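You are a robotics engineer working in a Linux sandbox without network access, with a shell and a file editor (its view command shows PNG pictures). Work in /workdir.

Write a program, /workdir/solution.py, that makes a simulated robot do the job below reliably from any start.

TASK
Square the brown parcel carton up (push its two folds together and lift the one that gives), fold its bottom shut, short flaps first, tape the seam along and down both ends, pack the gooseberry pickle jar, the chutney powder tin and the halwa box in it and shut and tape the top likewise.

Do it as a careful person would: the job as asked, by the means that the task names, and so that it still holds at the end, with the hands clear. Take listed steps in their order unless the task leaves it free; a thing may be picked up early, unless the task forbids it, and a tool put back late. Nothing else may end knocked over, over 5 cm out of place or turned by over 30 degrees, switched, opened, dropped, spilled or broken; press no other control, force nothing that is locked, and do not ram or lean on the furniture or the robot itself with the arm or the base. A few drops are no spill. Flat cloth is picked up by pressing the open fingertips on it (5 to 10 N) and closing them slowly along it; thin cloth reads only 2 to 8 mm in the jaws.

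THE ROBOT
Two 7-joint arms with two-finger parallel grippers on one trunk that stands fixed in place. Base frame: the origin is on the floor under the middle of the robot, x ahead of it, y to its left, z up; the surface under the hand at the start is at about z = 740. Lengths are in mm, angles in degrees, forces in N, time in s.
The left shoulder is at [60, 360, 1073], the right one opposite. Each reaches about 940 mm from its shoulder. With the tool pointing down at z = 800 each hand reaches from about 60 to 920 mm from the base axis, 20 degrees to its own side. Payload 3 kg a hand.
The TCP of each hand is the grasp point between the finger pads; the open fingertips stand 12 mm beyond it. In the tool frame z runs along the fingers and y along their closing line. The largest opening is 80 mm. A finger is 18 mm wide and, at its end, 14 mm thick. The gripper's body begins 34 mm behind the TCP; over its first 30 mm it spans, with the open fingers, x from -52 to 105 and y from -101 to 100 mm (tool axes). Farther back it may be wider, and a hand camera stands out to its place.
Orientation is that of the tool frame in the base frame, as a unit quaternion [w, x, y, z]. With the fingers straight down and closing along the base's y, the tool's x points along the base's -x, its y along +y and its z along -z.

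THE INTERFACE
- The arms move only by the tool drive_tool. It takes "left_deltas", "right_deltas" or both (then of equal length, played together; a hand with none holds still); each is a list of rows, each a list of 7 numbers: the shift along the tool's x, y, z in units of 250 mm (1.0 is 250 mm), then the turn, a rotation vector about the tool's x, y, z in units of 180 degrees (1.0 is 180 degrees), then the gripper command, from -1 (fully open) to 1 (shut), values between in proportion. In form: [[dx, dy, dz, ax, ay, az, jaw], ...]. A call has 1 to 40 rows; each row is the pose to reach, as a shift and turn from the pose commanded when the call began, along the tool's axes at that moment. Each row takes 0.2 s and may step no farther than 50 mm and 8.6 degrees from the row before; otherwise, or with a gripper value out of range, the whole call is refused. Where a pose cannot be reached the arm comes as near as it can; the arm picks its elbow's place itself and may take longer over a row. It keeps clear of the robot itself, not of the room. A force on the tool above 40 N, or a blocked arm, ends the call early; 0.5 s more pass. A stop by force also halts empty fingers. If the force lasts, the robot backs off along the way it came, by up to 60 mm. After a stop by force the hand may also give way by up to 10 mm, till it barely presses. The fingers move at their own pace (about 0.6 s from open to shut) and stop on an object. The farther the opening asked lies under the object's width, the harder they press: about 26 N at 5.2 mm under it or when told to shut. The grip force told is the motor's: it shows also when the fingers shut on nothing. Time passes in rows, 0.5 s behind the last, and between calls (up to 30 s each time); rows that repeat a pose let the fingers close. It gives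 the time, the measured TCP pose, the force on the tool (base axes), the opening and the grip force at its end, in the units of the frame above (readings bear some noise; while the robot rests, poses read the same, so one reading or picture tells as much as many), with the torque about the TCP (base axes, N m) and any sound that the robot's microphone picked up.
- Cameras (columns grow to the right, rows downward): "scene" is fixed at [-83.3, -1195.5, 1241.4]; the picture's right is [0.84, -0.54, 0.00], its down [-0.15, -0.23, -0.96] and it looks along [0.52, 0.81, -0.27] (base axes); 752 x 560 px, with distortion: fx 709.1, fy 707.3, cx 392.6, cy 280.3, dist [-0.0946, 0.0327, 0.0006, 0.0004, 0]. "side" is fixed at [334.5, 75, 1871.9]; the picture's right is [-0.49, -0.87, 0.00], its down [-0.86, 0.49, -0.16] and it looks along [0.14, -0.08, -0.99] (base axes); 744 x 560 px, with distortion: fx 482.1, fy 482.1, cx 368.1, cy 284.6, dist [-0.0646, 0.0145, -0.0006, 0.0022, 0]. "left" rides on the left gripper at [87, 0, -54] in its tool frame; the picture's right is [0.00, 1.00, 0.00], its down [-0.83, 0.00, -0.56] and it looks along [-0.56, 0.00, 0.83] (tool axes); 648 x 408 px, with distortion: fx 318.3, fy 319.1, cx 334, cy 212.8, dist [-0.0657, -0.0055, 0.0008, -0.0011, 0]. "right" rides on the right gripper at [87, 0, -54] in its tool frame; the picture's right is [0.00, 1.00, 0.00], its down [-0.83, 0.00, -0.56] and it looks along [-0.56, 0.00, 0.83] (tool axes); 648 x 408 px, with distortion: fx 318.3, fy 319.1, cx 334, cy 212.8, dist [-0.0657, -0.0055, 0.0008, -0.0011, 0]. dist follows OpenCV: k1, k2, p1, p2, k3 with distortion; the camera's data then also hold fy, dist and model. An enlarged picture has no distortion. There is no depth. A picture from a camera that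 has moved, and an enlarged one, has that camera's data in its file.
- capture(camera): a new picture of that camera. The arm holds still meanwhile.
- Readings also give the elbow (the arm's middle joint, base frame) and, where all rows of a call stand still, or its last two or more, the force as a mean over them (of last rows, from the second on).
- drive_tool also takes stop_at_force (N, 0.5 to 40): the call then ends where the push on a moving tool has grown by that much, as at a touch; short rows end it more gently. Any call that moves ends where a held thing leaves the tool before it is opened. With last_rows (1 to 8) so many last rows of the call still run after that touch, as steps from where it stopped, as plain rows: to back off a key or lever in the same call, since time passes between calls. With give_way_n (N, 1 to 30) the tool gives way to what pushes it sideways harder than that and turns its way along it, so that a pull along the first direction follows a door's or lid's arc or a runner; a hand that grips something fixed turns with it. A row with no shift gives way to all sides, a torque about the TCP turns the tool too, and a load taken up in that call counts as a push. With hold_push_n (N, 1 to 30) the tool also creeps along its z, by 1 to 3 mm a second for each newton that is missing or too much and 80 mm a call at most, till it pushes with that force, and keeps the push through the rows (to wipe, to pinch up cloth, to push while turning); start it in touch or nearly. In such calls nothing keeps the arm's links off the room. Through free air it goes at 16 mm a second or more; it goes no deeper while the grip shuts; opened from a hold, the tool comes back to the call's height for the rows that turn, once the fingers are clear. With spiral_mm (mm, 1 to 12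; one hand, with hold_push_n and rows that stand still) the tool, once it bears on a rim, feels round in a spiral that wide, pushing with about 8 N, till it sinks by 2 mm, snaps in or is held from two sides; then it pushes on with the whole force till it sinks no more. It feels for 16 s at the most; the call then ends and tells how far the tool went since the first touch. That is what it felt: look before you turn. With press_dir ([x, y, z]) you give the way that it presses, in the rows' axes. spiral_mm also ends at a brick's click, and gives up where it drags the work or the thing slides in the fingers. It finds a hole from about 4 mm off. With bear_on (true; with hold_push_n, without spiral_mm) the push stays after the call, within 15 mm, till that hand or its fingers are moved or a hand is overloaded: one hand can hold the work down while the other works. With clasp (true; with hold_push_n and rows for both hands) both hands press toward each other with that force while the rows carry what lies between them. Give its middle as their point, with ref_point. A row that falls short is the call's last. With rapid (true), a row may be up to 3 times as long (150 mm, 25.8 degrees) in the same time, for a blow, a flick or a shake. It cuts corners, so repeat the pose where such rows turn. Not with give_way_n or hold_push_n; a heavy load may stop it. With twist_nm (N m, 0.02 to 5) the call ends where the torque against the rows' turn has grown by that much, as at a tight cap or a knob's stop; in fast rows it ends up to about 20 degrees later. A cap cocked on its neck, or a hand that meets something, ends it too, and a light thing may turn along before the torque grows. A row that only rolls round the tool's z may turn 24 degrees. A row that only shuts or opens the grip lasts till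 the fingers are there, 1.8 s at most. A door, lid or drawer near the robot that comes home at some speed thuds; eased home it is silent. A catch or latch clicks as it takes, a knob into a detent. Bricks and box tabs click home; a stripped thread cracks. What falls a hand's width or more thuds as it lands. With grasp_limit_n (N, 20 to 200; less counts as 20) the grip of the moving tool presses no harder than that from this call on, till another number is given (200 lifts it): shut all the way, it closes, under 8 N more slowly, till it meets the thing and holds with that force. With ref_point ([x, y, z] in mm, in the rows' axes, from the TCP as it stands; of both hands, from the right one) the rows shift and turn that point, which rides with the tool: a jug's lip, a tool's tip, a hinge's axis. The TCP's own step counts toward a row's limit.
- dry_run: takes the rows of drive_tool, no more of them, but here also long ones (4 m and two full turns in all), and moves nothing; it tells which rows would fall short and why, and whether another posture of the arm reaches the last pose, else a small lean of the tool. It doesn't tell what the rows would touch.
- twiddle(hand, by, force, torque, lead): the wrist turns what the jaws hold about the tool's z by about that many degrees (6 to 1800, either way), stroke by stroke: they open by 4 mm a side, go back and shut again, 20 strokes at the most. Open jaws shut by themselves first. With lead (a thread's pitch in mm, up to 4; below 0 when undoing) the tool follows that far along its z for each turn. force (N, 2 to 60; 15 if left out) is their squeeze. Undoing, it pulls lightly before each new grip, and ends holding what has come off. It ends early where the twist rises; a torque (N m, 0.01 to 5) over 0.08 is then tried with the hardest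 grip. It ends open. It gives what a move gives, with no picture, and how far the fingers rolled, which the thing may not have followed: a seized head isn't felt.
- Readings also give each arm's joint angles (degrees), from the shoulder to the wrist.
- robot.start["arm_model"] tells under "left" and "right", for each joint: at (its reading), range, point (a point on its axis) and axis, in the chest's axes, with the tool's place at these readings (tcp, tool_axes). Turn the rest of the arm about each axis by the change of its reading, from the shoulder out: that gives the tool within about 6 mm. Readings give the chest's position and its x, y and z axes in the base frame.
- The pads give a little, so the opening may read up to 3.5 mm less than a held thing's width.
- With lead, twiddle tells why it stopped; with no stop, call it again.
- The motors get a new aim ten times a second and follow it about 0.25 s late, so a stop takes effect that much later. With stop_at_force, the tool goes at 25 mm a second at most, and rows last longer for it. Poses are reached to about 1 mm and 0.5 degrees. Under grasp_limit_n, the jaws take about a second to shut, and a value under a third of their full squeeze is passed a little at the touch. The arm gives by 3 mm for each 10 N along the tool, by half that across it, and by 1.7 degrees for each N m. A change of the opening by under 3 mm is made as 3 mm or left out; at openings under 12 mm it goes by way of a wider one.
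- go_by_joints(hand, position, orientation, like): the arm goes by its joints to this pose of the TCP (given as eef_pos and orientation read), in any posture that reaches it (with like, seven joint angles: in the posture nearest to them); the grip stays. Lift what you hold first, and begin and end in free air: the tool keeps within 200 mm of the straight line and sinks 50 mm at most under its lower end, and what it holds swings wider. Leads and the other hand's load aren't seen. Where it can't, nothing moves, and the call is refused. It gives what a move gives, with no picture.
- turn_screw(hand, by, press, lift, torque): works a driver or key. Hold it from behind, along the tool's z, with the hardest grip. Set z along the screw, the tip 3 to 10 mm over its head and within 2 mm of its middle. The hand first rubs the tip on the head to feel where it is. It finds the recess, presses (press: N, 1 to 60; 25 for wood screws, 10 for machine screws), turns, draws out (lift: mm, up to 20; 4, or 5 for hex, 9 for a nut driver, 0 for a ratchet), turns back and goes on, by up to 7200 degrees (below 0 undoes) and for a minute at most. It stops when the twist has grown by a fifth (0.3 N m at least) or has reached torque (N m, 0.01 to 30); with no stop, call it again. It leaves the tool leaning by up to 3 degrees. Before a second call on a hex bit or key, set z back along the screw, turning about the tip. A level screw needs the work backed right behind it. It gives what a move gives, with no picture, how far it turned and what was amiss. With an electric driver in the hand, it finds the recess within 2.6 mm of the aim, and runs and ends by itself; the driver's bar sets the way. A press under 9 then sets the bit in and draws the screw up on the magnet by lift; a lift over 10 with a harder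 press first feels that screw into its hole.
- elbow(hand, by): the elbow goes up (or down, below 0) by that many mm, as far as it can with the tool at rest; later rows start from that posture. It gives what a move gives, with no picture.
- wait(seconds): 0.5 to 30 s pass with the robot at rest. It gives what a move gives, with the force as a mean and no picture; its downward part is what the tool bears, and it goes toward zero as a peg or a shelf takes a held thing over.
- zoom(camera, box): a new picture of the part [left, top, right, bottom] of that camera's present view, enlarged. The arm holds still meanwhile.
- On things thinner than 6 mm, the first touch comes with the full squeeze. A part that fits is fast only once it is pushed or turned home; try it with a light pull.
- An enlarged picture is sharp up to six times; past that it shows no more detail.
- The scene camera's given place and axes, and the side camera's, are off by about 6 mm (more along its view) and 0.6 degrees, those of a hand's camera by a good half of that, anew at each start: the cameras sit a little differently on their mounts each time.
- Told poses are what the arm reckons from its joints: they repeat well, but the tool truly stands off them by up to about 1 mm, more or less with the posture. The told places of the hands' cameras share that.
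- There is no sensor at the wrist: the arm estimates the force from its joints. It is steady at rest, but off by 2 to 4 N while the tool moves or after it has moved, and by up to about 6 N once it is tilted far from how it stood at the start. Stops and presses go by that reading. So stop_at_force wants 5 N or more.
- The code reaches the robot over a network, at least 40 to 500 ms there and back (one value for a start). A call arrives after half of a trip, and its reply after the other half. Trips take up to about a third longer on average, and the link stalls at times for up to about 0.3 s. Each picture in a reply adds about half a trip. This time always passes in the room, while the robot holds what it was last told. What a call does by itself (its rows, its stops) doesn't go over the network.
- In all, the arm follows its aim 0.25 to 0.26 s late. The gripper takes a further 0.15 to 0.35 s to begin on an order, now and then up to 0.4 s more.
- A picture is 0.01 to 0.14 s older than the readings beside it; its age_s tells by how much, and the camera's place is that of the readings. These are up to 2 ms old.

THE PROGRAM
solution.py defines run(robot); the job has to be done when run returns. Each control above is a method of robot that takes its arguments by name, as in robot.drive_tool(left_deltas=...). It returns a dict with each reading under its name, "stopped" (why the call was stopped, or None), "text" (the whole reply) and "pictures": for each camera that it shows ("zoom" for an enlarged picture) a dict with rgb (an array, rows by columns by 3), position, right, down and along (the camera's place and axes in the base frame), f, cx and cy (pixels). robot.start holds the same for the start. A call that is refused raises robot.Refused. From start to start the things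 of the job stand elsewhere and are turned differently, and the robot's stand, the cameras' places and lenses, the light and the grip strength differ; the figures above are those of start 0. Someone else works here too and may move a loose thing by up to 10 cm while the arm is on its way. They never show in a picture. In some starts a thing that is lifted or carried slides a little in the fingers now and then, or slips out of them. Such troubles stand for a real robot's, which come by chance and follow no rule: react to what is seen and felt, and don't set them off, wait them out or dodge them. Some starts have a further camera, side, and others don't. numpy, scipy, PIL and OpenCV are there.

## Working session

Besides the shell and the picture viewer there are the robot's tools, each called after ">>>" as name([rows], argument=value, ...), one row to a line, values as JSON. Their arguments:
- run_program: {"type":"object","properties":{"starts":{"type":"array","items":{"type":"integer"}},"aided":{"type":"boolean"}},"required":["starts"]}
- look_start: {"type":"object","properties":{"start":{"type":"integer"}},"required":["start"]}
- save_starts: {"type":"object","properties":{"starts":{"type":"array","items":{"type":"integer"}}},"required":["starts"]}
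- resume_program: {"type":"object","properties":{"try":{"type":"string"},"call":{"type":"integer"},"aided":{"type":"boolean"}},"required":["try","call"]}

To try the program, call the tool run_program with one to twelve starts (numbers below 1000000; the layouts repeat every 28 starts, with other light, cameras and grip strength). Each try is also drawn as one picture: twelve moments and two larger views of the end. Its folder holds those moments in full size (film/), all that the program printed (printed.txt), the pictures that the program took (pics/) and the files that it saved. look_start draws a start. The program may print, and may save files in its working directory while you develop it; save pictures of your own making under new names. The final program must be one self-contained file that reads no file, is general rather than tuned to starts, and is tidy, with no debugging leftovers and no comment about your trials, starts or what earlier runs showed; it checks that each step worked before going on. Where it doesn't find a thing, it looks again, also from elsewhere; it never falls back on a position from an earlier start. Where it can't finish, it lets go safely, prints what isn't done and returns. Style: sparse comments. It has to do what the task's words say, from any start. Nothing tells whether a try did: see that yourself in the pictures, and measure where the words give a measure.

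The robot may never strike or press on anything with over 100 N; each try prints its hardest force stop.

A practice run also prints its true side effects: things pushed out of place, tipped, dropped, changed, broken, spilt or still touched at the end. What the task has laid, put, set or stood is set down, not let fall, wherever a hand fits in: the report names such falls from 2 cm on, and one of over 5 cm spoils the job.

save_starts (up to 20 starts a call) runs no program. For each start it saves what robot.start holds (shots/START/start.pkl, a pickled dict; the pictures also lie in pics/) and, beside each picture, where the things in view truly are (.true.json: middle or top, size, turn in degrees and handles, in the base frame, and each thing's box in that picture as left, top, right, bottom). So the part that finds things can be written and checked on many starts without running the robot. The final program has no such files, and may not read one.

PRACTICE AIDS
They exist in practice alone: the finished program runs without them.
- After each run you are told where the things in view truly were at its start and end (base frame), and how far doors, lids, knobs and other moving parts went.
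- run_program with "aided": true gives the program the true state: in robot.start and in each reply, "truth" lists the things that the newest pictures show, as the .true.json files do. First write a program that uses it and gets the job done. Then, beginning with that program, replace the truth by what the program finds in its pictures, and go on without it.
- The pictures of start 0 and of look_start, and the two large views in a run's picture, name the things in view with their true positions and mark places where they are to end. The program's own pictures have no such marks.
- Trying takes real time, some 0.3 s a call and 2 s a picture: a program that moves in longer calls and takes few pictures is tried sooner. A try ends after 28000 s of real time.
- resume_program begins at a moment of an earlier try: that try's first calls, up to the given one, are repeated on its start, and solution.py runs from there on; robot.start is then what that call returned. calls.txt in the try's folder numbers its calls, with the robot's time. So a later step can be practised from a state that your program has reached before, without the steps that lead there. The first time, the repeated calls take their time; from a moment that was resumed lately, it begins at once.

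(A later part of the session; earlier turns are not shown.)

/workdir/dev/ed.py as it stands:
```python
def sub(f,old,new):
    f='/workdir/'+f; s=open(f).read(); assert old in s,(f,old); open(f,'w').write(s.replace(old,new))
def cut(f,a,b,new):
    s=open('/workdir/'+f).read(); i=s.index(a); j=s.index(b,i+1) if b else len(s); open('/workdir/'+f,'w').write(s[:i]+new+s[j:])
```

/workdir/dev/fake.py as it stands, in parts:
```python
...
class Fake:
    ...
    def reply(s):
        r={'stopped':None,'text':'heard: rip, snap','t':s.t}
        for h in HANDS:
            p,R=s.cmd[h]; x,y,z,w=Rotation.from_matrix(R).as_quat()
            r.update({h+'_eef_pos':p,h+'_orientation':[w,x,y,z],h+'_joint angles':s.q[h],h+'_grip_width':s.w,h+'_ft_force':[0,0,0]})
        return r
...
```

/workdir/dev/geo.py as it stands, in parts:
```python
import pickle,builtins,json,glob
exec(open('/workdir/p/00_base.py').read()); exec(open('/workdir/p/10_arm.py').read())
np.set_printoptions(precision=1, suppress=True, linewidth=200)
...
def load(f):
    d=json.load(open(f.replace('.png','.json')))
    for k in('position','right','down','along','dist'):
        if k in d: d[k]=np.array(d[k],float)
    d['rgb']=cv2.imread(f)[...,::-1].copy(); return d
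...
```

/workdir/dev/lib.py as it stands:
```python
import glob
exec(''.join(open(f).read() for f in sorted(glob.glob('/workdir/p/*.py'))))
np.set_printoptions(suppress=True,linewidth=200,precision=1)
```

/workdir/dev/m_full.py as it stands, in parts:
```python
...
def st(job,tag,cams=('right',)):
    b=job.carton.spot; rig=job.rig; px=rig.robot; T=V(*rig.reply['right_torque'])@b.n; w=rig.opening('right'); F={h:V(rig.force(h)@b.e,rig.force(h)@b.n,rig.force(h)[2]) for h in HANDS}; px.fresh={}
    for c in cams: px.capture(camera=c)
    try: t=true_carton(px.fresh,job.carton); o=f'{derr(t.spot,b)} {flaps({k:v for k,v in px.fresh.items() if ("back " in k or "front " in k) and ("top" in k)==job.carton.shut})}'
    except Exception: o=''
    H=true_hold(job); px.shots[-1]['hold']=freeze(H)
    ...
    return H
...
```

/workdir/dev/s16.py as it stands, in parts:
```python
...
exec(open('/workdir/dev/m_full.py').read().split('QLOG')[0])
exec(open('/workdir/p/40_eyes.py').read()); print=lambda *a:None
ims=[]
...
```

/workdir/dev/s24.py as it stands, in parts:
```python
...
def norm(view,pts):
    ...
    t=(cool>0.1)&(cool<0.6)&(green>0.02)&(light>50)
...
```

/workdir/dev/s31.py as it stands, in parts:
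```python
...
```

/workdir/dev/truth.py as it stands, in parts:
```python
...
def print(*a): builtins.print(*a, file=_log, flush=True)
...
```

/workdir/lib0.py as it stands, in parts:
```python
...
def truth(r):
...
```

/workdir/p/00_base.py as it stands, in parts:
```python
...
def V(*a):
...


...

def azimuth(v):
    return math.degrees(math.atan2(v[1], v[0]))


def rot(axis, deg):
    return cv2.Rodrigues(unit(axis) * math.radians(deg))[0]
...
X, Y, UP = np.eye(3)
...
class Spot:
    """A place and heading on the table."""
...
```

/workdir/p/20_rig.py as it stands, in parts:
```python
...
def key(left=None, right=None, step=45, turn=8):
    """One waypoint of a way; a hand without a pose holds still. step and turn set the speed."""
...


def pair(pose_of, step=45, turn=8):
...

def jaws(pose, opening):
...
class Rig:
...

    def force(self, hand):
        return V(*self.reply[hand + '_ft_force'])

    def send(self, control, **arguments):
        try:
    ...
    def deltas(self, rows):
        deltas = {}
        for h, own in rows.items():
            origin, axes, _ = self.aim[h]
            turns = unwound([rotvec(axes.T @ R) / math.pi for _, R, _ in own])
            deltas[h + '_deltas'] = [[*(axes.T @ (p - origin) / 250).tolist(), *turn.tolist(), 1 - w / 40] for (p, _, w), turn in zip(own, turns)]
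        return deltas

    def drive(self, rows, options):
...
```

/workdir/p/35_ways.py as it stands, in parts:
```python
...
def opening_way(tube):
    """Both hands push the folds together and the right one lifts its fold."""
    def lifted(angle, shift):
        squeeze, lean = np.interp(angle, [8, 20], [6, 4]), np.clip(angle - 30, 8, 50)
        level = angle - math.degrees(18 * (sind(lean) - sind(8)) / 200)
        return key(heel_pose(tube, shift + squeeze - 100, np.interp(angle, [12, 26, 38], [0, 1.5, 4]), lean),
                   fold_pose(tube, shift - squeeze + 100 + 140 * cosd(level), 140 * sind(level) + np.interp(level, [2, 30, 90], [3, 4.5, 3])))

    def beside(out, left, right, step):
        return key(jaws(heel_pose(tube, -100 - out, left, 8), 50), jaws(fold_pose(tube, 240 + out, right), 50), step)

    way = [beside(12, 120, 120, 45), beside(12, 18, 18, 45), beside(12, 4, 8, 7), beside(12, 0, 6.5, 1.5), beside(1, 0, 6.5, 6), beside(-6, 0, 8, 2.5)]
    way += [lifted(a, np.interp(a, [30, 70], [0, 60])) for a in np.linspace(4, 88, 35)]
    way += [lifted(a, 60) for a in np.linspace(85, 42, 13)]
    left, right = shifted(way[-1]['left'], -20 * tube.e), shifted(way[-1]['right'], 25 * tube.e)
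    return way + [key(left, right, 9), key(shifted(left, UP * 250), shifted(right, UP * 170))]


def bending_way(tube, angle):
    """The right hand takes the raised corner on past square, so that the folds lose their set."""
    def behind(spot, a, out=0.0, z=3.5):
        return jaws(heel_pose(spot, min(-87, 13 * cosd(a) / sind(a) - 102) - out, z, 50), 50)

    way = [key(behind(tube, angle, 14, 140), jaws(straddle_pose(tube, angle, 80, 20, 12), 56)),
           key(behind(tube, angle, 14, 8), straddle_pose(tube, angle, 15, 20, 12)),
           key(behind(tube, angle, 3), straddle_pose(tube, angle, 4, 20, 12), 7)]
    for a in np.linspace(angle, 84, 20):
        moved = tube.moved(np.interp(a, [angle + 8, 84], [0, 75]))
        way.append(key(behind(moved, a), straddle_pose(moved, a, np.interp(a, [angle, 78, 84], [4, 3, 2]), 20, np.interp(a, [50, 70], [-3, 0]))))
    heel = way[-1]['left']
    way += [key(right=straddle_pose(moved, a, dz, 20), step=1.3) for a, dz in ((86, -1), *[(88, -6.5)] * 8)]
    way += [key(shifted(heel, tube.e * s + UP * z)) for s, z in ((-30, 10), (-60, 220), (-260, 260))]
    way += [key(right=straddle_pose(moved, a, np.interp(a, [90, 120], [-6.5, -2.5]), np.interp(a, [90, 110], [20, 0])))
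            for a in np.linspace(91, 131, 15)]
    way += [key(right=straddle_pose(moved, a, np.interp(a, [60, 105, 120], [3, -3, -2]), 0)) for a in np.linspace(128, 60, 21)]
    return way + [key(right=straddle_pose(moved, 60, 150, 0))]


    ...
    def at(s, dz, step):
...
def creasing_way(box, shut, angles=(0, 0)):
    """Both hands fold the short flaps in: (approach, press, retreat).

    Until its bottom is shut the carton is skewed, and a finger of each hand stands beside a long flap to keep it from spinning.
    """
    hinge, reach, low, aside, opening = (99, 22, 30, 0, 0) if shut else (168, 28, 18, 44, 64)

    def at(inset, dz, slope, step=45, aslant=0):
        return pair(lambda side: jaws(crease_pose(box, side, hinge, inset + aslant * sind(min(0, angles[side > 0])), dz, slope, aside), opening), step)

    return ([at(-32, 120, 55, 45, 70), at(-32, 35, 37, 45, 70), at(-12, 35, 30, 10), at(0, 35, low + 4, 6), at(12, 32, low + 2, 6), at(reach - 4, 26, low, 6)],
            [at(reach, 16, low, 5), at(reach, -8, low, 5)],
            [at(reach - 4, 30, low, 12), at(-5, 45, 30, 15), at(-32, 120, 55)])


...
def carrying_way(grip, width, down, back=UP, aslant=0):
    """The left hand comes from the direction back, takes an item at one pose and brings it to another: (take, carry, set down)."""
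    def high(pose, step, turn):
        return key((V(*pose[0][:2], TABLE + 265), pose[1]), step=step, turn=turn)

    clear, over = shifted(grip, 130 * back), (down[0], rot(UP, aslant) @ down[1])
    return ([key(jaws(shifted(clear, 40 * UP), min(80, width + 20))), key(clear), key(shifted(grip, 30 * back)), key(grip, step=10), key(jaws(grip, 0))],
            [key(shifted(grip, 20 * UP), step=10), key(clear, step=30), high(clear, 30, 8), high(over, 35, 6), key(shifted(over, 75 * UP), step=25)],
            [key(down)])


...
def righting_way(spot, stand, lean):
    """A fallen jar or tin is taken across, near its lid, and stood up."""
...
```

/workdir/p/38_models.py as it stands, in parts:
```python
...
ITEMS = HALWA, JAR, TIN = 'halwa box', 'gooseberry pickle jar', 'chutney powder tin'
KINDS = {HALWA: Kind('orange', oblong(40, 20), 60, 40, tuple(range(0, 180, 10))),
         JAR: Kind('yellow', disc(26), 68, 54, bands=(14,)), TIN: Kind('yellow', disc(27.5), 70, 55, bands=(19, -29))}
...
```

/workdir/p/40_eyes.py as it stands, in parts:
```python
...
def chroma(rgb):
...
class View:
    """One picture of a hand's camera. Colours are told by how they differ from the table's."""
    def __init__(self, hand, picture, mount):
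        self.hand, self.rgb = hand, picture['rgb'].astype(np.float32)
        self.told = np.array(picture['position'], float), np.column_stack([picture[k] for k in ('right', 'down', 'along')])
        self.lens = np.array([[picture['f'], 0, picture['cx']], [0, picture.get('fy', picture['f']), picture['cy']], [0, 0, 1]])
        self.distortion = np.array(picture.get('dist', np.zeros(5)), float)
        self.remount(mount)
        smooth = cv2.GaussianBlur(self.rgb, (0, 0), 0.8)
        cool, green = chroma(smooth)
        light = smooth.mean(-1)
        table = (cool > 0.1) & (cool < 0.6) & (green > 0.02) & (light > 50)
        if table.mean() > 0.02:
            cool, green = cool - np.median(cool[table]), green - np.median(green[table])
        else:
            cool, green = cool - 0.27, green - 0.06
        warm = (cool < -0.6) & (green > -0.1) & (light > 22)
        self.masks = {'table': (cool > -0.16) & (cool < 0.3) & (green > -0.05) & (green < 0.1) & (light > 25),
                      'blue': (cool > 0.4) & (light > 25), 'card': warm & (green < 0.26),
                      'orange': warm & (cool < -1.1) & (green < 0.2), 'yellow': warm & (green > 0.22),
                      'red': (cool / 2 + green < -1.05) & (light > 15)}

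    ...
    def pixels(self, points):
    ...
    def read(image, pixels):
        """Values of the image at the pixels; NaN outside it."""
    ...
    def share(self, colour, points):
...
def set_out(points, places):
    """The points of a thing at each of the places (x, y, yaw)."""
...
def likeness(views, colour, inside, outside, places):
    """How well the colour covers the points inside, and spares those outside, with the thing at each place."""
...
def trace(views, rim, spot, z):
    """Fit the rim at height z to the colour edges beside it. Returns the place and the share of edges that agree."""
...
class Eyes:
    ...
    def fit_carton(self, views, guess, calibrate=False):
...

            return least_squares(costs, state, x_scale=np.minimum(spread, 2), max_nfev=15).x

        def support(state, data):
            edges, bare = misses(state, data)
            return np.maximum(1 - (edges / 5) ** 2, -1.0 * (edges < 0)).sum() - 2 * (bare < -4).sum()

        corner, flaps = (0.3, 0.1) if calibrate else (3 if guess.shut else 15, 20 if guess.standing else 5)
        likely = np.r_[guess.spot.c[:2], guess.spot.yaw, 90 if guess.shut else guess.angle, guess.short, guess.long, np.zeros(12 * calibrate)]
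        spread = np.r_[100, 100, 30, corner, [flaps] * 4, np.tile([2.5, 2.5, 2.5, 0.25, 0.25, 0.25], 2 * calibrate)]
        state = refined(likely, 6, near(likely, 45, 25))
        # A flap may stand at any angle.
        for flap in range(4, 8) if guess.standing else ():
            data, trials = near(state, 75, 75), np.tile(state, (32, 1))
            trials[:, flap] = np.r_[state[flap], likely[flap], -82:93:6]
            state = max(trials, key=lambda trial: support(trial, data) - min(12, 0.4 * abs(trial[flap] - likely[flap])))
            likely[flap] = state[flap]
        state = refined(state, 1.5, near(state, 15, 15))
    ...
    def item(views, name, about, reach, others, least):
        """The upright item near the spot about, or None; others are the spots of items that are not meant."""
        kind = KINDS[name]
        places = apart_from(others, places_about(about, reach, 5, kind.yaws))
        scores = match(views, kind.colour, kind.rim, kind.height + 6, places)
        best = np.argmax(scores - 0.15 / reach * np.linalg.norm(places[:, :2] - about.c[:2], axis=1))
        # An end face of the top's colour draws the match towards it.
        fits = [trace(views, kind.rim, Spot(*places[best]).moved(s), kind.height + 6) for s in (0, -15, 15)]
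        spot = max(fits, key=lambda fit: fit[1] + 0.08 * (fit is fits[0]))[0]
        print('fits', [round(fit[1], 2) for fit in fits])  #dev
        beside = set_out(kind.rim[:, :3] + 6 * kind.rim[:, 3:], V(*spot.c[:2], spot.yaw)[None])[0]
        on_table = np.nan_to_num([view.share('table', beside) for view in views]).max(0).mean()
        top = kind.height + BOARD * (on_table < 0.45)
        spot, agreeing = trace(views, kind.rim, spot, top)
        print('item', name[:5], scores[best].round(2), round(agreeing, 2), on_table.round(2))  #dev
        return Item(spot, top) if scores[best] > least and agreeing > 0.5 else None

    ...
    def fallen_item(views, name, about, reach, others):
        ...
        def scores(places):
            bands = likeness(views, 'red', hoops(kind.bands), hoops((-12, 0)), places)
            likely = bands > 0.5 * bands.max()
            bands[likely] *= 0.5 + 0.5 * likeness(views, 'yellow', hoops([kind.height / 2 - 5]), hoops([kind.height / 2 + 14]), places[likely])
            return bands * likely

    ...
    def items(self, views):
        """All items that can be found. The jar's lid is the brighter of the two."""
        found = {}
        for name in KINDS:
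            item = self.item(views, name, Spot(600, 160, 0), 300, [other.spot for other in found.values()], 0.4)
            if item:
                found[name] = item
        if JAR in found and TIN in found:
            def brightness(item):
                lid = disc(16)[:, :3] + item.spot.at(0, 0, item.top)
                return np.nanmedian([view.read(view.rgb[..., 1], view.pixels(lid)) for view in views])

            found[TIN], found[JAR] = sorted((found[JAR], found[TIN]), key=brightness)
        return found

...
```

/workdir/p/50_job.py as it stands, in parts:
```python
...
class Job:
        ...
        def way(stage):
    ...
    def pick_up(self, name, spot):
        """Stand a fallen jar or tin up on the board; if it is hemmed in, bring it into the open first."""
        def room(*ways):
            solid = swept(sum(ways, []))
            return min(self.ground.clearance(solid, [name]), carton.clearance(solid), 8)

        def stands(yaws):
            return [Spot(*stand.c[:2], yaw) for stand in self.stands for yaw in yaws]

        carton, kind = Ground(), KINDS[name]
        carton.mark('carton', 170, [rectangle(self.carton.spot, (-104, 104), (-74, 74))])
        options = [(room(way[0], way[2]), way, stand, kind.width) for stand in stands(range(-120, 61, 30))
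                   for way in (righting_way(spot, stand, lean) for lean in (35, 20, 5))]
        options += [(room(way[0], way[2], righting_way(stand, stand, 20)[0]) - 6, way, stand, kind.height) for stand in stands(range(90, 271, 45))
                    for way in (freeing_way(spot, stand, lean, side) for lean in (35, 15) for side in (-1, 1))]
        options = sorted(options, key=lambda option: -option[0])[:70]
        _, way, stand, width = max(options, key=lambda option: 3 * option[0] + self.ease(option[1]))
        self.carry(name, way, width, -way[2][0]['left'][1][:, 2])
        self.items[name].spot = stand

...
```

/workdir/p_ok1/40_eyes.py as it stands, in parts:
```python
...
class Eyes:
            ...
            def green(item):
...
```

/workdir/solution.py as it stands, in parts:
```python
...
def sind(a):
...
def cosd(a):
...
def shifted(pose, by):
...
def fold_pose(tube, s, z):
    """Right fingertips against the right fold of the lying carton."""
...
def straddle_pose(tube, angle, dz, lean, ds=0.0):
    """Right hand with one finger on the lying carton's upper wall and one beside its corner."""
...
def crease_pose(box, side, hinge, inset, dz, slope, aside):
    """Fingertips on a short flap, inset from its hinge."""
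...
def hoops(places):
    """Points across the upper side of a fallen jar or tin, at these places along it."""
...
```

View /workdir/view/a.png

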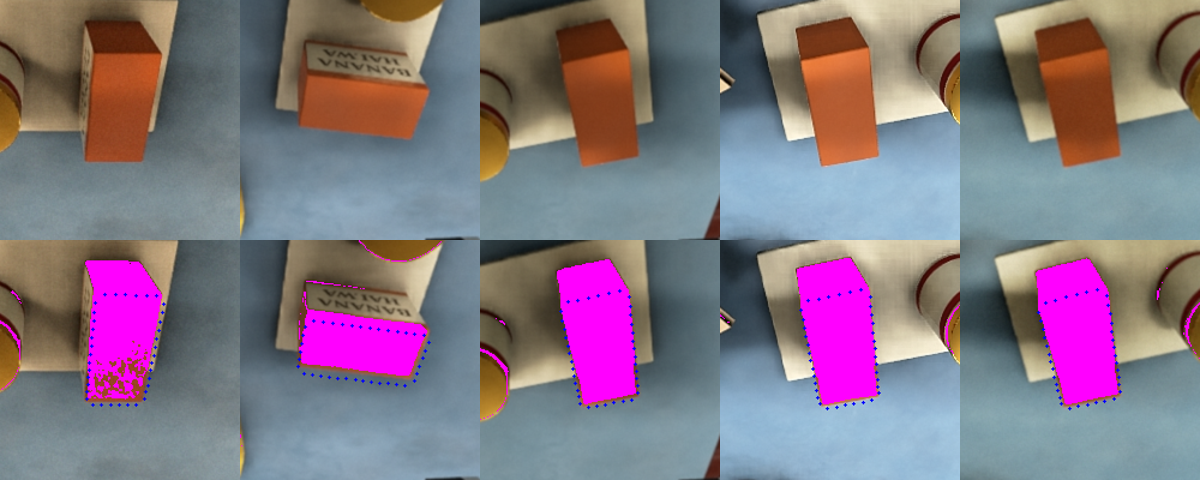

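```bash
cd /workdir && export OMP_NUM_THREADS=1 && python3 - <<'E'
exec(open('dev/ed.py').read())
cut('p/40_eyes.py',"        # An end face of the top's colour","        beside = ","""        alike = (scores > scores[best] - 0.06) & (abs(places - places[best]) < V(25, 25, 1)).all(1)
        spot = trace(views, kind.rim, Spot(*places[alike].mean(0)), kind.height + 6)[0]
""")
E
grep -n -A14 "def item(" p/40_eyes.py; python3 dev/s31.py | awk '{print}' | head -31; python3 dev/s30.py
```

```text
298:    def item(views, name, about, reach, others, least):
299-        """The upright item near the spot about, or None; others are the spots of items that are not meant."""
300-        kind = KINDS[name]
301-        places = apart_from(others, places_about(about, reach, 5, kind.yaws))
302-        scores = match(views, kind.colour, kind.rim, kind.height + 6, places)
303-        best = np.argmax(scores - 0.15 / reach * np.linalg.norm(places[:, :2] - about.c[:2], axis=1))
304-        alike = (scores > scores[best] - 0.06) & (abs(places - places[best]) < V(25, 25, 1)).all(1)
305-        spot = trace(views, kind.rim, Spot(*places[alike].mean(0)), kind.height + 6)[0]
306-        beside = set_out(kind.rim[:, :3] + 6 * kind.rim[:, 3:], V(*spot.c[:2], spot.yaw)[None])[0]
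307-        on_table = np.nan_to_num([view.share('table', beside) for view in views]).max(0).mean()
308-        top = kind.height + BOARD * (on_table < 0.45)
309-        spot, agreeing = trace(views, kind.rim, spot, top)
310-        print('item', name[:5], scores[best].round(2), round(agreeing, 2), on_table.round(2))  #dev
311-        return Item(spot, top) if scores[best] > least and agreeing > 0.5 else None
312-
103_start57 -1 [(-3, -1), (-15, 0), (-15, 0), (-3, -1), (-15, 0)]
103_start58 -39 [(-3, -2), (-3, -2), (-3, -2), (-3, -2), (-3, -2)]
103_start62 140 [(2, -1), (2, -1), (2, -1), (2, -1), (2, -1)]
103_start68 41 [(-1, 2), (-1, 2), (-1, 2), (-1, 2), (-1, 2)]
103_start77 59 [(-1, 1), (-1, 1), (-1, 1), (-1, 1), (-1, 1)]
103_start80 158 [(3, 0), (3, 0), (3, 0), (3, 0), (3, 0)]
105_start100 -119 [(0, -2), (0, -2), (0, -2), (0, -2), (0, -2)]
105_start101 75 [(0, 1), (0, 1), (0, 1), (0, 1), (0, 1)]
105_start101 75 [(0, 0), (0, 0), (0, 0), (0, 0), (0, 0)]
105_start92 -79 [(0, 0), (0, 0), (-1, 0), (-1, 0), (-1, 0)]
105_start93 81 [(0, 2), (0, 2), (0, 2), (0, 2), (0, 2)]
105_start94 -98 [(0, -6), (0, -6), (0, -6), (0, -6), (0, -6)]
105_start95 -140 [(2, -3), (2, -3), (2, -3), (2, -3), (2, -3)]
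105_start98 -85 [(0, -3), (0, -3), (0, -3), (0, -3), (0, -3)]
105_start99 3 [(-1, 1), (-1, 1), (-1, 1), (-1, 1), (-1, 1)]
107_start101 75 [(0, 1), (0, 1), (0, 1), (0, 1), (0, 1)]
107_start102 -125 [(-1, -1), (-1, -1), (-1, -1), (-1, -1), (-1, -1)]
107_start103 13 [(-2, 1), (-2, 1), (-2, 1), (-2, 1), (-2, 1)]
107_start104 76 [(1, 2), (1, 2), (1, 2), (1, 2), (1, 2)]
107_start107 -157 [(1, -1), (1, -1), (1, -1), (1, -1), (1, -1)]
107_start111 104 [(0, 2), (0, 2), (0, 2), (0, 2), (0, 2)]
111_start106 -168 [(3, -1), (3, 0), (3, 0), (3, -1), (3, 0)]
111_start112 -154 [(1, -1), (1, -1), (1, -1), (1, -1), (1, -1)]
111_start113 -1 [(-3, 2), (-3, 2), (-3, 2), (-3, 2), (-3, 2)]
111_start114 -39 [(-3, -2), (-3, -2), (-3, -2), (-3, -2), (-3, -2)]
111_start115 -62 [(-2, -2), (-2, -2), (-2, -2), (-2, -2), (-2, -2)]
111_start116 -36 [(-3, 0), (-3, 0), (-3, 0), (-3, 0), (-3, 0)]
111_start117 -165 [(2, -1), (2, -1), (2, -1), (2, -1), (2, -1)]
111_start118 140 [(0, 1), (0, 1), (0, 1), (0, 1), (0, 1)]
111_start119 73 [(-1, 0), (-1, 0), (-1, 0), (-1, 0), (-1, 0)]
111_start120 -79 [(0, -1), (0, -1), (0, -1), (0, -1), (0, -1)]
105_start94 halwa box [-6.3  1.   0. ] 68
105_start94 chutney powder tin [-6.5  1.   0. ] 78
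halwa box 31 mean [-2.   0.5 -0.1] sd [1.3 0.8 0.4] max [6.3 2.3 0.7]
gooseberry pickle jar 30 mean [-2.3  0.6  0. ] sd [1.1 0.9 0. ] max [5.7 1.9 0. ]
chutney powder tin 30 mean [-2.2  0.4  0. ] sd [1.2 0.7 0. ] max [6.5 1.9 0. ]
```

```bash
cd /workdir && export OMP_NUM_THREADS=1 && cat > dev/s33.py <<'E'
exec(open('/workdir/dev/lib.py').read())
import pickle,os,builtins,warnings,sys; warnings.simplefilter('ignore')
P=builtins.print; print=lambda *a:None
D=pickle.load(open('/workdir/dev/itemviews.pkl','rb')); E={k:[] for k in ITEMS}
for tag,name,S,mount in D:
    t=S[1]['truth'][name]; true=Spot(*t['centre'][:2],t['yaw'])
    for s in S:
        v=View('left',s['pic'],mount); smooth=cv2.GaussianBlur(v.rgb,(0,0),0.8); cool,green=chroma(smooth); light=smooth.mean(-1)
        table=(cool>0.1)&(cool<0.6)&(green>0.02)&(light>50)
        if table.mean()>0.02: cool,green=cool-np.median(cool[table]),green-np.median(green[table])
        else: cool,green=cool-.27,green-.06
        k=KINDS[name]; pts=set_out(k.rim[:,:3]-8*k.rim[:,3:]+UP*(k.height+8),V(*true.c[:2],true.yaw)[None])[0]; px=v.pixels(pts)
        c,g=v.read(cool,px),v.read(green,px)
        E[name].append((*np.nanpercentile(c,[5,95]),*np.nanpercentile(g,[5,95]),np.nanmean(v.share(k.colour,pts)),tag))
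np.set_printoptions(precision=2)
for k,e in E.items():
    a=np.array([x[:5] for x in e]); P(k); P(' min',a.min(0)); P(' med',np.median(a,0)); P(' max',a.max(0)); P([ (x[5],round(x[4],2)) for x in e if x[4]<0.95])
E
python3 dev/s33.py
```

```text
halwa box
 min [-1.98 -1.69 -0.13 -0.06  0.62]
 med [-1.82 -1.55 -0.08  0.03  1.  ]
 max [-1.63 -0.97  0.01  0.15  1.  ]
[('103_start57', np.float32(0.71)), ('103_start58', np.float32(0.91)), ('105_start94', np.float32(0.62)), ('105_start94', np.float32(0.77)), ('105_start95', np.float32(0.85)), ('111_start113', np.float32(0.91)), ('111_start119', np.float32(0.95))]
gooseberry pickle jar
 min [-1.94 -1.62  0.29  0.43  1.  ]
 med [-1.79 -1.49  0.39  0.52  1.  ]
 max [-1.63 -1.24  0.48  0.57  1.  ]
[]
chutney powder tin
 min [-2.09 -1.75  0.15  0.36  0.84]
 med [-1.92 -1.66  0.32  0.39  1.  ]
 max [-1.79 -1.14  0.36  0.45  1.  ]
[('105_start94', np.float32(0.84))]
```

```bash
cd /workdir && export OMP_NUM_THREADS=1 && python3 - <<'E'
exec(open('dev/ed.py').read())
sub('p/40_eyes.py',"""        warm = (cool < -0.6) & (green > -0.1) & (light > 22)
""","""        warm = (cool < -0.6) & (light > 22)
""")
sub('p/40_eyes.py',"""'card': warm & (green < 0.26),
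                      'orange': warm & (cool < -1.1) & (green < 0.2),""","""'card': warm & (green > -0.1) & (green < 0.26),
                      'orange': warm & (cool < -1.1) & (abs(green) < 0.2),""")
E
cat > dev/s34.py <<'E'
exec(open('/workdir/dev/lib.py').read())
import pickle,os,builtins,warnings,sys; warnings.simplefilter('ignore')
P=builtins.print; L=[]; print=lambda *a:L.append(a)
seen=set(); E={k:[] for k in ITEMS}
ds=sorted(glob.glob('/workdir/runs/9[0-9]_*')+glob.glob('/workdir/runs/1[01][0-9]_*'))[::-1]
for d in ds:
    s=int(d.split('start')[1])
    if s in seen: continue
    try: S=pickle.load(open(d+'/shots2.pkl','rb')); st=pickle.load(open(d+'/state1.pkl','rb'))
    except Exception: continue
    S=[x for x in S if x['n']<=12]
    if len(S)!=6: continue
    seen.add(s)
    if len(seen)%2!=int(sys.argv[1]): continue
    views=[View(x['hand'],x['pic'],st['mounts'][x['hand']]) for x in S]; T={}
    for x in S: T.update(x['truth'])
    L.clear(); it=Eyes(None,None).items(views); o=''
    for k in ITEMS:
        if k not in it: o+=' NONE'; continue
        e=it[k].spot.c[:2]-V(*T[k]['centre'][:2]); E[k].append(e); o+=f' {np.linalg.norm(e):.0f}'
    P(s,o,[(float(round(a[2],2)),a[3]) for a in L if a[0]=='item'])
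E
(python3 dev/s34.py 0 > /tmp/a0 & python3 dev/s34.py 1 > /tmp/a1; wait); cat /tmp/a0 /tmp/a1 | sed 's/np.float64//g'; python3 dev/s31.py | head -2
```

```text
119  2 3 2 [(0.62, 0.87), (0.8, 0.99), (0.63, 0.86)]
117  1 5 1 [(0.68, 0.95), (0.68, 0.86), (0.55, 0.85)]
115  1 11 1 [(0.56, 0.88), (0.76, 0.95), (0.69, 0.73)]
113  2 4 3 [(0.73, 0.96), (0.77, 1.0), (0.58, 0.88)]
106  2 4 1 [(0.86, 0.96), (0.67, 0.92), (0.58, 0.59)]
107  2 6 1 [(0.71, 0.95), (0.7, 0.92), (0.65, 0.82)]
103  4 3 4 [(0.71, 0.98), (0.76, 1.0), (0.52, 0.98)]
101  2 4 4 [(0.63, 0.91), (0.79, 1.0), (0.65, 0.92)]
98  2 1 2 [(0.72, 1.0), (0.77, 0.97), (0.68, 0.78)]
94  4 7 3 [(0.84, 1.0), (0.76, 1.0), (0.64, 0.69)]
92  1 5 1 [(0.86, 1.0), (0.86, 0.95), (0.58, 0.67)]
80  2 6 2 [(0.69, 0.94), (0.62, 0.91), (0.54, 0.68)]
68  2 6 1 [(0.63, 0.86), (0.75, 1.0), (0.66, 0.62)]
58  3 7 2 [(0.85, 1.0), (0.69, 0.98), (0.62, 0.67)]
120  2 5 2 [(0.87, 1.0), (0.85, 0.96), (0.64, 0.74)]
118  1 6 1 [(0.73, 0.94), (0.92, 0.98), (0.74, 0.69)]
116  2 1 1 [(0.54, 0.93), (0.86, 0.85), (0.66, 0.62)]
114  5 5 NONE [(0.79, 1.0), (0.65, 0.8), (0.38, 0.9)]
112  2 2 3 [(0.81, 1.0), (0.85, 0.97), (0.59, 0.92)]
111  3 4 3 [(0.87, 0.91), (0.81, 0.95), (0.67, 0.92)]
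104  1 2 2 [(0.57, 0.84), (0.77, 0.94), (0.54, 0.89)]
102  2 5 1 [(0.8, 1.0), (0.74, 0.95), (0.65, 0.85)]
99  2 1 2 [(0.53, 0.79), (0.69, 0.86), (0.63, 0.87)]
95  4 3 4 [(0.87, 0.99), (0.8, 1.0), (0.65, 0.97)]
93  1 8 1 [(0.6, 0.89), (0.84, 0.96), (0.8, 0.67)]
100  1 7 1 [(0.71, 1.0), (0.74, 1.0), (0.68, 0.75)]
77  3 4 5 [(0.58, 0.95), (0.84, 1.0), (0.61, 0.89)]
62  1 2 1 [(0.77, 0.91), (0.82, 0.95), (0.65, 0.85)]
57  3 9 3 [(0.56, 0.92), (0.63, 0.9), (0.64, 0.72)]
103_start57 -1 [(-3, -1), (-3, -1), (-3, -1), (-3, -1), (-3, -1)]
103_start58 -39 [(-3, -2), (-3, -2), (-3, -2), (-3, -2), (-3, -2)]
```

```bash
cd /workdir && export OMP_NUM_THREADS=1 && python3 - <<'E'
exec(open('dev/ed.py').read())
sub('p/40_eyes.py',"found.values()], 0.4)","found.values()], 0.3)")
sub('p/20_rig.py',"""    def force(self, hand):
        return V(*self.reply[hand + '_ft_force'])

""","")
E
echo "Rig.force=lambda self,hand: V(*self.reply[hand+'_ft_force'])" >> dev/m_full.py
cat > dev/build.py <<'E'
import sys,glob,re
# build.py final | build.py main.py [skip-prefixes...]
files=sorted(glob.glob('/workdir/p/*.py'))
if sys.argv[1]=='final':
    src='\n\n\n'.join(open(f).read().strip('\n') for f in files)+'\n'; src=''.join(l for l in src.splitlines(True) if '#dev' not in l)
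else:
    src=''.join(open(f).read() for f in files if not any('/'+k in f for k in sys.argv[2:]))+open('/workdir/dev/truth.py').read()+open(sys.argv[1]).read()
compile(src,'solution.py','exec'); open('/workdir/solution.py','w').write(src); print(len(src.splitlines()),'lines')
E
python3 dev/build.py final; cat > dev/unused.py <<'E'
import ast,re,collections
src=open('/workdir/solution.py').read(); T=ast.parse(src)
words=collections.Counter(re.findall(r'\w+',src))
for n in ast.walk(T):
    if isinstance(n,(ast.FunctionDef,ast.ClassDef)) and words[n.name]<2: print('unused',n.name)
    if isinstance(n,ast.FunctionDef):
        loads={x.id for x in ast.walk(n) if isinstance(x,ast.Name) and isinstance(x.ctx,ast.Load)}
        stores={x.id for x in ast.walk(n) if isinstance(x,ast.Name) and isinstance(x.ctx,ast.Store)}|{a.arg for a in n.args.args}
        u=stores-loads-{'_','self'}
        if u: print(n.name,'unused locals',u)
    if isinstance(n,(ast.Import,ast.ImportFrom)):
        for a in n.names:
            if words[(a.asname or a.name)]<2: print('import',a.name)
for n in T.body:
    if isinstance(n,ast.Assign):
        for x in ast.walk(n.targets[0]):
            if isinstance(x,ast.Name) and words[x.id]<2: print('const',x.id)
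print('longest',max(map(len,src.splitlines())),sum(len(l)>140 for l in src.splitlines()))
E
python3 dev/unused.py; grep -n "print(" solution.py; grep -n "open(\|pickle\.\|truth" solution.py
```

```text
1849 lines
unused azimuth
longest 159 11
1518:            print('Interrupted:', mishap)
1675:                print('Interrupted:', mishap)
1722:            print('The tape was not heard to part.')
1847:        print(f'Stopped: {failure}. Not done: ' + '; '.join(name for name, _, _ in steps))
1849:        print('The carton is packed and taped.')
1596:    def push_open(self):
```

```bash
cd /workdir && export OMP_NUM_THREADS=1 && python3 - <<'E'
exec(open('dev/ed.py').read())
sub('p/00_base.py',"""def azimuth(v):
    return math.degrees(math.atan2(v[1], v[0]))


""","")
E
grep -l azimuth dev/*.py | head; echo "def azimuth(v): return math.degrees(math.atan2(v[1], v[0]))" > /tmp/az; cat dev/lib.py | head -20; head -c 600 dev/truth.py; awk 'length>140 {print FILENAME": "FNR": "length}' p/*.py
```

```text
dev/d1.py
dev/truth.py
import glob
exec(''.join(open(f).read() for f in sorted(glob.glob('/workdir/p/*.py'))))
np.set_printoptions(suppress=True,linewidth=200,precision=1)


# ---- dev: truth-backed eyes
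import pickle, builtins, os, sys, time, traceback
np.set_printoptions(precision=1, suppress=True, linewidth=200)
_log = open('log.txt', 'w')
def print(*a): builtins.print(*a, file=_log, flush=True)
def tdict(t): return {x['name'].replace('brown parcel ', ''): x for x in t}
def cfit(T, th=None):
    w=[x['now'] if 'back' not in n else 180-x['now'] for n,x in T.items() if 'wall' in n]
    th=w[0] if w else (th or 90); d=140*V(cosd(th),0,sind(th)); n=V(-sind(th),0,cosd(th)); A,B=V(-100,0,0),V(100,0,0)
    M={'left wall':A+d,'right wall':B,'back wall':B+d}; P,Q=[],[p/20_rig.py: 108: 146
p/35_ways.py: 20: 142
p/35_ways.py: 25: 151
p/35_ways.py: 42: 145
p/35_ways.py: 87: 151
p/35_ways.py: 89: 159
p/35_ways.py: 214: 153
p/35_ways.py: 215: 149
p/40_eyes.py: 224: 142
p/40_eyes.py: 319: 143
p/50_job.py: 353: 146
```

```bash
cd /workdir && export OMP_NUM_THREADS=1 && cat /tmp/az >> dev/truth.py && cat /tmp/az >> dev/lib.py && python3 - <<'E'
exec(open('dev/ed.py').read())
sub('p/20_rig.py',"""            deltas[h + '_deltas'] = [[*(axes.T @ (p - origin) / 250).tolist(), *turn.tolist(), 1 - w / 40] for (p, _, w), turn in zip(own, turns)]
""","""            deltas[h + '_deltas'] = [[*(axes.T @ (p - origin) / 250).tolist(), *turn.tolist(), 1 - w / 40]
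                                     for (p, _, w), turn in zip(own, turns)]
""")
sub('p/35_ways.py',"""                   fold_pose(tube, shift - squeeze + 100 + 140 * cosd(level), 140 * sind(level) + np.interp(level, [2, 30, 90], [3, 4.5, 3])))
""","""                   fold_pose(tube, shift - squeeze + 100 + 140 * cosd(level),
                             140 * sind(level) + np.interp(level, [2, 30, 90], [3, 4.5, 3])))
""")
sub('p/35_ways.py',"""beside(12, 4, 8, 7), beside(12, 0, 6.5, 1.5), beside(1""","""beside(12, 4, 8, 7),
           beside(12, 0, 6.5, 1.5), beside(1""")
sub('p/35_ways.py',"""        way.append(key(behind(moved, a), straddle_pose(moved, a, np.interp(a, [angle, 78, 84], [4, 3, 2]), 20, np.interp(a, [50, 70], [-3, 0]))))
""","""        dz, ds = np.interp(a, [angle, 78, 84], [4, 3, 2]), np.interp(a, [50, 70], [-3, 0])
        way.append(key(behind(moved, a), straddle_pose(moved, a, dz, 20, ds)))
""")
sub('p/35_ways.py',"""        return pair(lambda side: jaws(crease_pose(box, side, hinge, inset + aslant * sind(min(0, angles[side > 0])), dz, slope, aside), opening), step)
""","""        insets = [inset + aslant * sind(min(0, angle)) for angle in angles]
        return pair(lambda side: jaws(crease_pose(box, side, hinge, insets[side > 0], dz, slope, aside), opening), step)
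""")
sub('p/35_ways.py',"""at(-12, 35, 30, 10), at(0, 35, low + 4, 6),""","""at(-12, 35, 30, 10),
             at(0, 35, low + 4, 6),""")
sub('p/35_ways.py',"""key(shifted(grip, 30 * back)), key(grip, step=10), key(jaws(grip, 0))],""","""key(shifted(grip, 30 * back)),
             key(grip, step=10), key(jaws(grip, 0))],""")
sub('p/35_ways.py',"""high(clear, 30, 8), high(over, 35, 6), key(""","""high(clear, 30, 8),
             high(over, 35, 6), key(""")
sub('p/40_eyes.py',"""        likely = np.r_[guess.spot.c[:2], guess.spot.yaw, 90 if guess.shut else guess.angle, guess.short, guess.long, np.zeros(12 * calibrate)]
""","""        angle = 90 if guess.shut else guess.angle
        likely = np.r_[guess.spot.c[:2], guess.spot.yaw, angle, guess.short, guess.long, np.zeros(12 * calibrate)]
""")
sub('p/40_eyes.py',"""            bands[likely] *= 0.5 + 0.5 * likeness(views, 'yellow', hoops([kind.height / 2 - 5]), hoops([kind.height / 2 + 14]), places[likely])
""","""            lid = likeness(views, 'yellow', hoops([kind.height / 2 - 5]), hoops([kind.height / 2 + 14]), places[likely])
            bands[likely] *= 0.5 + 0.5 * lid
""")
sub('p/50_job.py',"""        options += [(room(way[0], way[2], righting_way(stand, stand, 20)[0]) - 6, way, stand, kind.height) for stand in stands(range(90, 271, 45))
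""","""        options += [(room(way[0], way[2], righting_way(stand, stand, 20)[0]) - 6, way, stand, kind.height)
                    for stand in stands(range(90, 271, 45))
""")
E
python3 dev/build.py final; python3 dev/unused.py; cp -r p p_bak5; cp solution.py final1.py
```

```text
1856 lines
longest 140 0
```

>>> run_program(starts=[121,122,123,124,125,126,127,128,129,130], aided=false)

```text
start 121: the program ran to its end; ended at 773 s after 307 calls; force stops 0; side effects: none; picture: runs/112_start121/film.png
truly, at the start (base frame, mm): brown parcel carton middle [548.0, -78.0, 742.0], turned -80.0 degrees; gooseberry pickle jar middle [672.0, 163.0, 782.0], turned 81.0 degrees; brown parcel carton inside top [504.0, -86.0, 813.0], turned -80.0 degrees; chutney powder tin middle [583.0, 177.0, 783.0], turned 81.0 degrees; halwa box middle [494.0, 190.0, 778.0], turned 81.0 degrees; food board middle [583.0, 177.0, 744.0], turned 81.0 degrees; brown parcel carton back bottom flap middle [488.0, -231.0, 751.0], turned to 0.0 degrees (shut 90.0, open 0.0); brown parcel carton right bottom flap middle [498.0, -260.0, 744.0], turned to -0.0 degrees (shut 90.0, open 0.0); brown parcel carton back wall middle [573.0, -215.0, 751.0], turned to 178.0 degrees (shut 90.0, open 0.0); brown parcel carton right wall middle [579.0, -245.0, 744.0], turned to 2.0 degrees (shut 90.0, open 0.0); brown parcel carton back top flap middle [658.0, -200.0, 751.0], turned to 0.0 degrees (shut 90.0, open 0.0); brown parcel carton right top flap middle [660.0, -230.0, 744.0], turned to -0.0 degrees (shut 90.0, open 0.0); brown parcel carton front bottom flap middle [463.0, -93.0, 742.0], turned to 0.0 degrees (shut 90.0, open 0.0); brown parcel carton left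 bottom flap middle [462.0, -63.0, 748.0], turned to 0.0 degrees (shut 90.0, open 0.0); brown parcel carton left wall middle [543.0, -48.0, 748.0], turned to 2.0 degrees (shut 90.0, open 0.0); brown parcel carton left top flap middle [624.0, -33.0, 748.0], turned to 0.0 degrees (shut 90.0, open 0.0)
truly, at the end (base frame, mm): brown parcel carton middle [592.0, -167.0, 792.0], turned -130.0 degrees; gooseberry pickle jar middle [483.0, -161.0, 781.0], turned 71.0 degrees; brown parcel carton inside top [537.0, -121.0, 748.0], turned -130.0 degrees; chutney powder tin middle [577.0, -86.0, 782.0], turned -108.0 degrees; halwa box middle [534.0, -122.0, 777.0], turned 111.0 degrees; brown parcel carton right top flap middle [491.0, -173.0, 839.0], turned to 90.0 degrees (shut 90.0, open 0.0); brown parcel carton back top flap middle [505.0, -102.0, 843.0], turned to 90.3 degrees (shut 90.0, open 0.0); brown parcel carton left top flap middle [578.0, -73.0, 839.0], turned to 90.0 degrees (shut 90.0, open 0.0); brown parcel carton front top flap middle [564.0, -144.0, 843.0], turned to 90.3 degrees (shut 90.0, open 0.0); brown parcel carton right wall middle [469.0, -201.0, 792.0], turned to 87.2 degrees (shut 90.0, open 0.0); brown parcel carton back wall middle [478.0, -79.0, 792.0], turned to 92.8 degrees (shut 90.0, open 0.0)
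truly, parts that move: brown parcel carton back bottom flap turns from 90 (shut) to 0 (open) degrees: 0 at the start, -3.8 to 90.3 on the way, 90 at the end; brown parcel carton right bottom flap turns from 90 (shut) to 0 (open) degrees: -0 at the start, -0 to 105 on the way, 89.7 at the end; brown parcel carton back wall turns from 90 (shut) to 0 (open) degrees: 178 at the start, 85.1 to 178 on the way, 92.8 at the end; brown parcel carton right wall turns from 90 (shut) to 0 (open) degrees: 2 at the start, 2 to 94.9 on the way, 87.2 at the end; brown parcel carton back top flap turns from 90 (shut) to 0 (open) degrees: 0 at the start, -77.5 to 90.3 on the way, 90.3 at the end; brown parcel carton right top flap turns from 90 (shut) to 0 (open) degrees: -0 at the start, -0 to 90 on the way, 90 at the end; brown parcel carton front bottom flap turns from 90 (shut) to 0 (open) degrees: 0 at the start, -2.7 to 90.3 on the way, 90 at the end; brown parcel carton left bottom flap turns from 90 (shut) to 0 (open) degrees: 0 at the start, 0 to 105.2 on the way, 89.7 at the end
The carton is packed and taped.

start 122: the program ran to its end; ended at 782 s after 312 calls; force stops 0; side effects: none; picture: runs/112_start122/film.png
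truly, at the start (base frame, mm): brown parcel carton middle [585.0, -77.0, 742.0], turned -38.0 degrees; gooseberry pickle jar middle [590.0, 184.0, 782.0], turned -98.0 degrees; brown parcel carton inside top [557.0, -113.0, 813.0], turned -38.0 degrees; chutney powder tin middle [679.0, 172.0, 783.0], turned -98.0 degrees; halwa box middle [768.0, 160.0, 778.0], turned -98.0 degrees; food board middle [679.0, 172.0, 744.0], turned -98.0 degrees; brown parcel carton back bottom flap middle [642.0, -232.0, 751.0], turned to 0.0 degrees (shut 90.0, open 0.0); brown parcel carton back wall middle [695.0, -164.0, 751.0], turned to 178.0 degrees (shut 90.0, open 0.0); brown parcel carton front bottom flap middle [532.0, -145.0, 742.0], turned to 0.0 degrees (shut 90.0, open 0.0); blue tape gun middle [617.0, -482.0, 769.0], turned 24.0 degrees; brown parcel carton left bottom flap middle [510.0, -124.0, 748.0], turned to 0.0 degrees (shut 90.0, open 0.0); brown parcel carton left top flap middle [612.0, 6.0, 748.0], turned to 0.0 degrees (shut 90.0, open 0.0); brown parcel carton left wall middle [561.0, -59.0, 748.0], turned to 2.0 degrees (shut 90.0, open 0.0); brown parcel carton back top flap middle [748.0, -96.0, 751.0], turned to 0.0 degrees (shut 90.0, open 0.0); brown parcel carton front top flap middle [638.0, -9.0, 742.0], turned to 0.0 degrees (shut 90.0, open 0.0); carton leaflet middle [939.0, -499.0, 873.0], turned -101.0 degrees
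truly, at the end (base frame, mm): brown parcel carton middle [579.0, -173.0, 792.0], turned -128.0 degrees; gooseberry pickle jar middle [473.0, -172.0, 781.0], turned -106.0 degrees; brown parcel carton inside top [523.0, -129.0, 748.0], turned -128.0 degrees; chutney powder tin middle [566.0, -88.0, 782.0], turned -105.0 degrees; halwa box middle [521.0, -130.0, 777.0], turned -67.0 degrees; brown parcel carton right top flap middle [479.0, -182.0, 839.0], turned to 89.8 degrees (shut 90.0, open 0.0); brown parcel carton back top flap middle [491.0, -112.0, 843.0], turned to 90.1 degrees (shut 90.0, open 0.0); brown parcel carton left top flap middle [563.0, -80.0, 839.0], turned to 89.8 degrees (shut 90.0, open 0.0); brown parcel carton front top flap middle [551.0, -151.0, 843.0], turned to 90.2 degrees (shut 90.0, open 0.0); brown parcel carton right wall middle [458.0, -211.0, 792.0], turned to 87.2 degrees (shut 90.0, open 0.0); brown parcel carton back wall middle [462.0, -89.0, 792.0], turned to 92.8 degrees (shut 90.0, open 0.0)
truly, parts that move: brown parcel carton back bottom flap turns from 90 (shut) to 0 (open) degrees: 0 at the start, -3 to 90.1 on the way, 90 at the end; brown parcel carton back wall turns from 90 (shut) to 0 (open) degrees: 178 at the start, 86.8 to 178 on the way, 92.8 at the end; brown parcel carton front bottom flap turns from 90 (shut) to 0 (open) degrees: 0 at the start, -2.3 to 90.1 on the way, 90 at the end; brown parcel carton left bottom flap turns from 90 (shut) to 0 (open) degrees: 0 at the start, 0 to 105.2 on the way, 89.7 at the end; brown parcel carton left top flap turns from 90 (shut) to 0 (open) degrees: 0 at the start, -0.4 to 90 on the way, 89.8 at the end; brown parcel carton left wall turns from 90 (shut) to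 0 (open) degrees: 2 at the start, 2 to 93.2 on the way, 87.2 at the end; brown parcel carton back top flap turns from 90 (shut) to 0 (open) degrees: 0 at the start, -75.3 to 90.3 on the way, 90.1 at the end; brown parcel carton front top flap turns from 90 (shut) to 0 (open) degrees: 0 at the start, -72 to 90.3 on the way, 90.2 at the end
The carton is packed and taped.

start 123: the program ran to its end; ended at 712 s after 322 calls; force stops 0; side effects: none; picture: runs/112_start123/film.png
truly, at the start (base frame, mm): brown parcel carton middle [547.0, -85.0, 742.0], turned -79.0 degrees; gooseberry pickle jar middle [619.0, 295.0, 782.0], turned -140.0 degrees; brown parcel carton inside top [503.0, -94.0, 813.0], turned -79.0 degrees; chutney powder tin middle [677.0, 226.0, 783.0], turned -140.0 degrees; halwa box middle [734.0, 156.0, 778.0], turned -140.0 degrees; food board middle [677.0, 226.0, 744.0], turned -140.0 degrees; brown parcel carton back bottom flap middle [488.0, -239.0, 751.0], turned to 0.0 degrees (shut 90.0, open 0.0); brown parcel carton back wall middle [573.0, -223.0, 751.0], turned to 178.0 degrees (shut 90.0, open 0.0); brown parcel carton front bottom flap middle [462.0, -102.0, 742.0], turned to 0.0 degrees (shut 90.0, open 0.0); brown parcel carton left bottom flap middle [460.0, -71.0, 748.0], turned to 0.0 degrees (shut 90.0, open 0.0); brown parcel carton left wall middle [541.0, -56.0, 748.0], turned to 2.0 degrees (shut 90.0, open 0.0); brown parcel carton back top flap middle [658.0, -207.0, 751.0], turned to 0.0 degrees (shut 90.0, open 0.0); brown parcel carton front top flap middle [632.0, -69.0, 742.0], turned to 0.0 degrees (shut 90.0, open 0.0); brown parcel carton left top flap middle [622.0, -40.0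, 748.0], turned to 0.0 degrees (shut 90.0, open 0.0); blue tape gun middle [599.0, -422.0, 769.0], turned 1.0 degrees
truly, at the end (base frame, mm): brown parcel carton middle [581.0, -105.0, 792.0], turned -131.0 degrees; gooseberry pickle jar middle [476.0, -96.0, 781.0], turned -157.0 degrees; brown parcel carton inside top [527.0, -58.0, 748.0], turned -131.0 degrees; chutney powder tin middle [575.0, -22.0, 782.0], turned -152.0 degrees; halwa box middle [525.0, -58.0, 777.0], turned -70.0 degrees; brown parcel carton right top flap middle [480.0, -109.0, 839.0], turned to 90.0 degrees (shut 90.0, open 0.0); brown parcel carton back top flap middle [496.0, -39.0, 843.0], turned to 90.3 degrees (shut 90.0, open 0.0); brown parcel carton left top flap middle [570.0, -12.0, 839.0], turned to 90.0 degrees (shut 90.0, open 0.0); brown parcel carton front top flap middle [554.0, -82.0, 843.0], turned to 90.3 degrees (shut 90.0, open 0.0); brown parcel carton right wall middle [457.0, -137.0, 792.0], turned to 87.2 degrees (shut 90.0, open 0.0); brown parcel carton back wall middle [469.0, -15.0, 792.0], turned to 92.8 degrees (shut 90.0, open 0.0)
truly, parts that move: brown parcel carton back bottom flap turns from 90 (shut) to 0 (open) degrees: 0 at the start, -5.7 to 90.3 on the way, 90 at the end; brown parcel carton back wall turns from 90 (shut) to 0 (open) degrees: 178 at the start, 84.6 to 178 on the way, 92.8 at the end; brown parcel carton front bottom flap turns from 90 (shut) to 0 (open) degrees: 0 at the start, -2 to 90.3 on the way, 90 at the end; brown parcel carton left bottom flap turns from 90 (shut) to 0 (open) degrees: 0 at the start, 0 to 105 on the way, 89.7 at the end; brown parcel carton left wall turns from 90 (shut) to 0 (open) degrees: 2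 at the start, 2 to 95.4 on the way, 87.2 at the end; brown parcel carton back top flap turns from 90 (shut) to 0 (open) degrees: 0 at the start, -76.1 to 90.3 on the way, 90.3 at the end; brown parcel carton front top flap turns from 90 (shut) to 0 (open) degrees: 0 at the start, -74.8 to 90.4 on the way, 90.3 at the end; brown parcel carton left top flap turns from 90 (shut) to 0 (open) degrees: 0 at the start, 0 to 105.7 on the way, 90 at the end
Interrupted: stopped in row 5 (left hand): the held thing left the tool; the commanded pose is now the measured one
The carton is packed and taped.

start 124: the program ran to its end; ended at 791 s after 369 calls; force stops 0; side effects: none; picture: runs/112_start124/film.png
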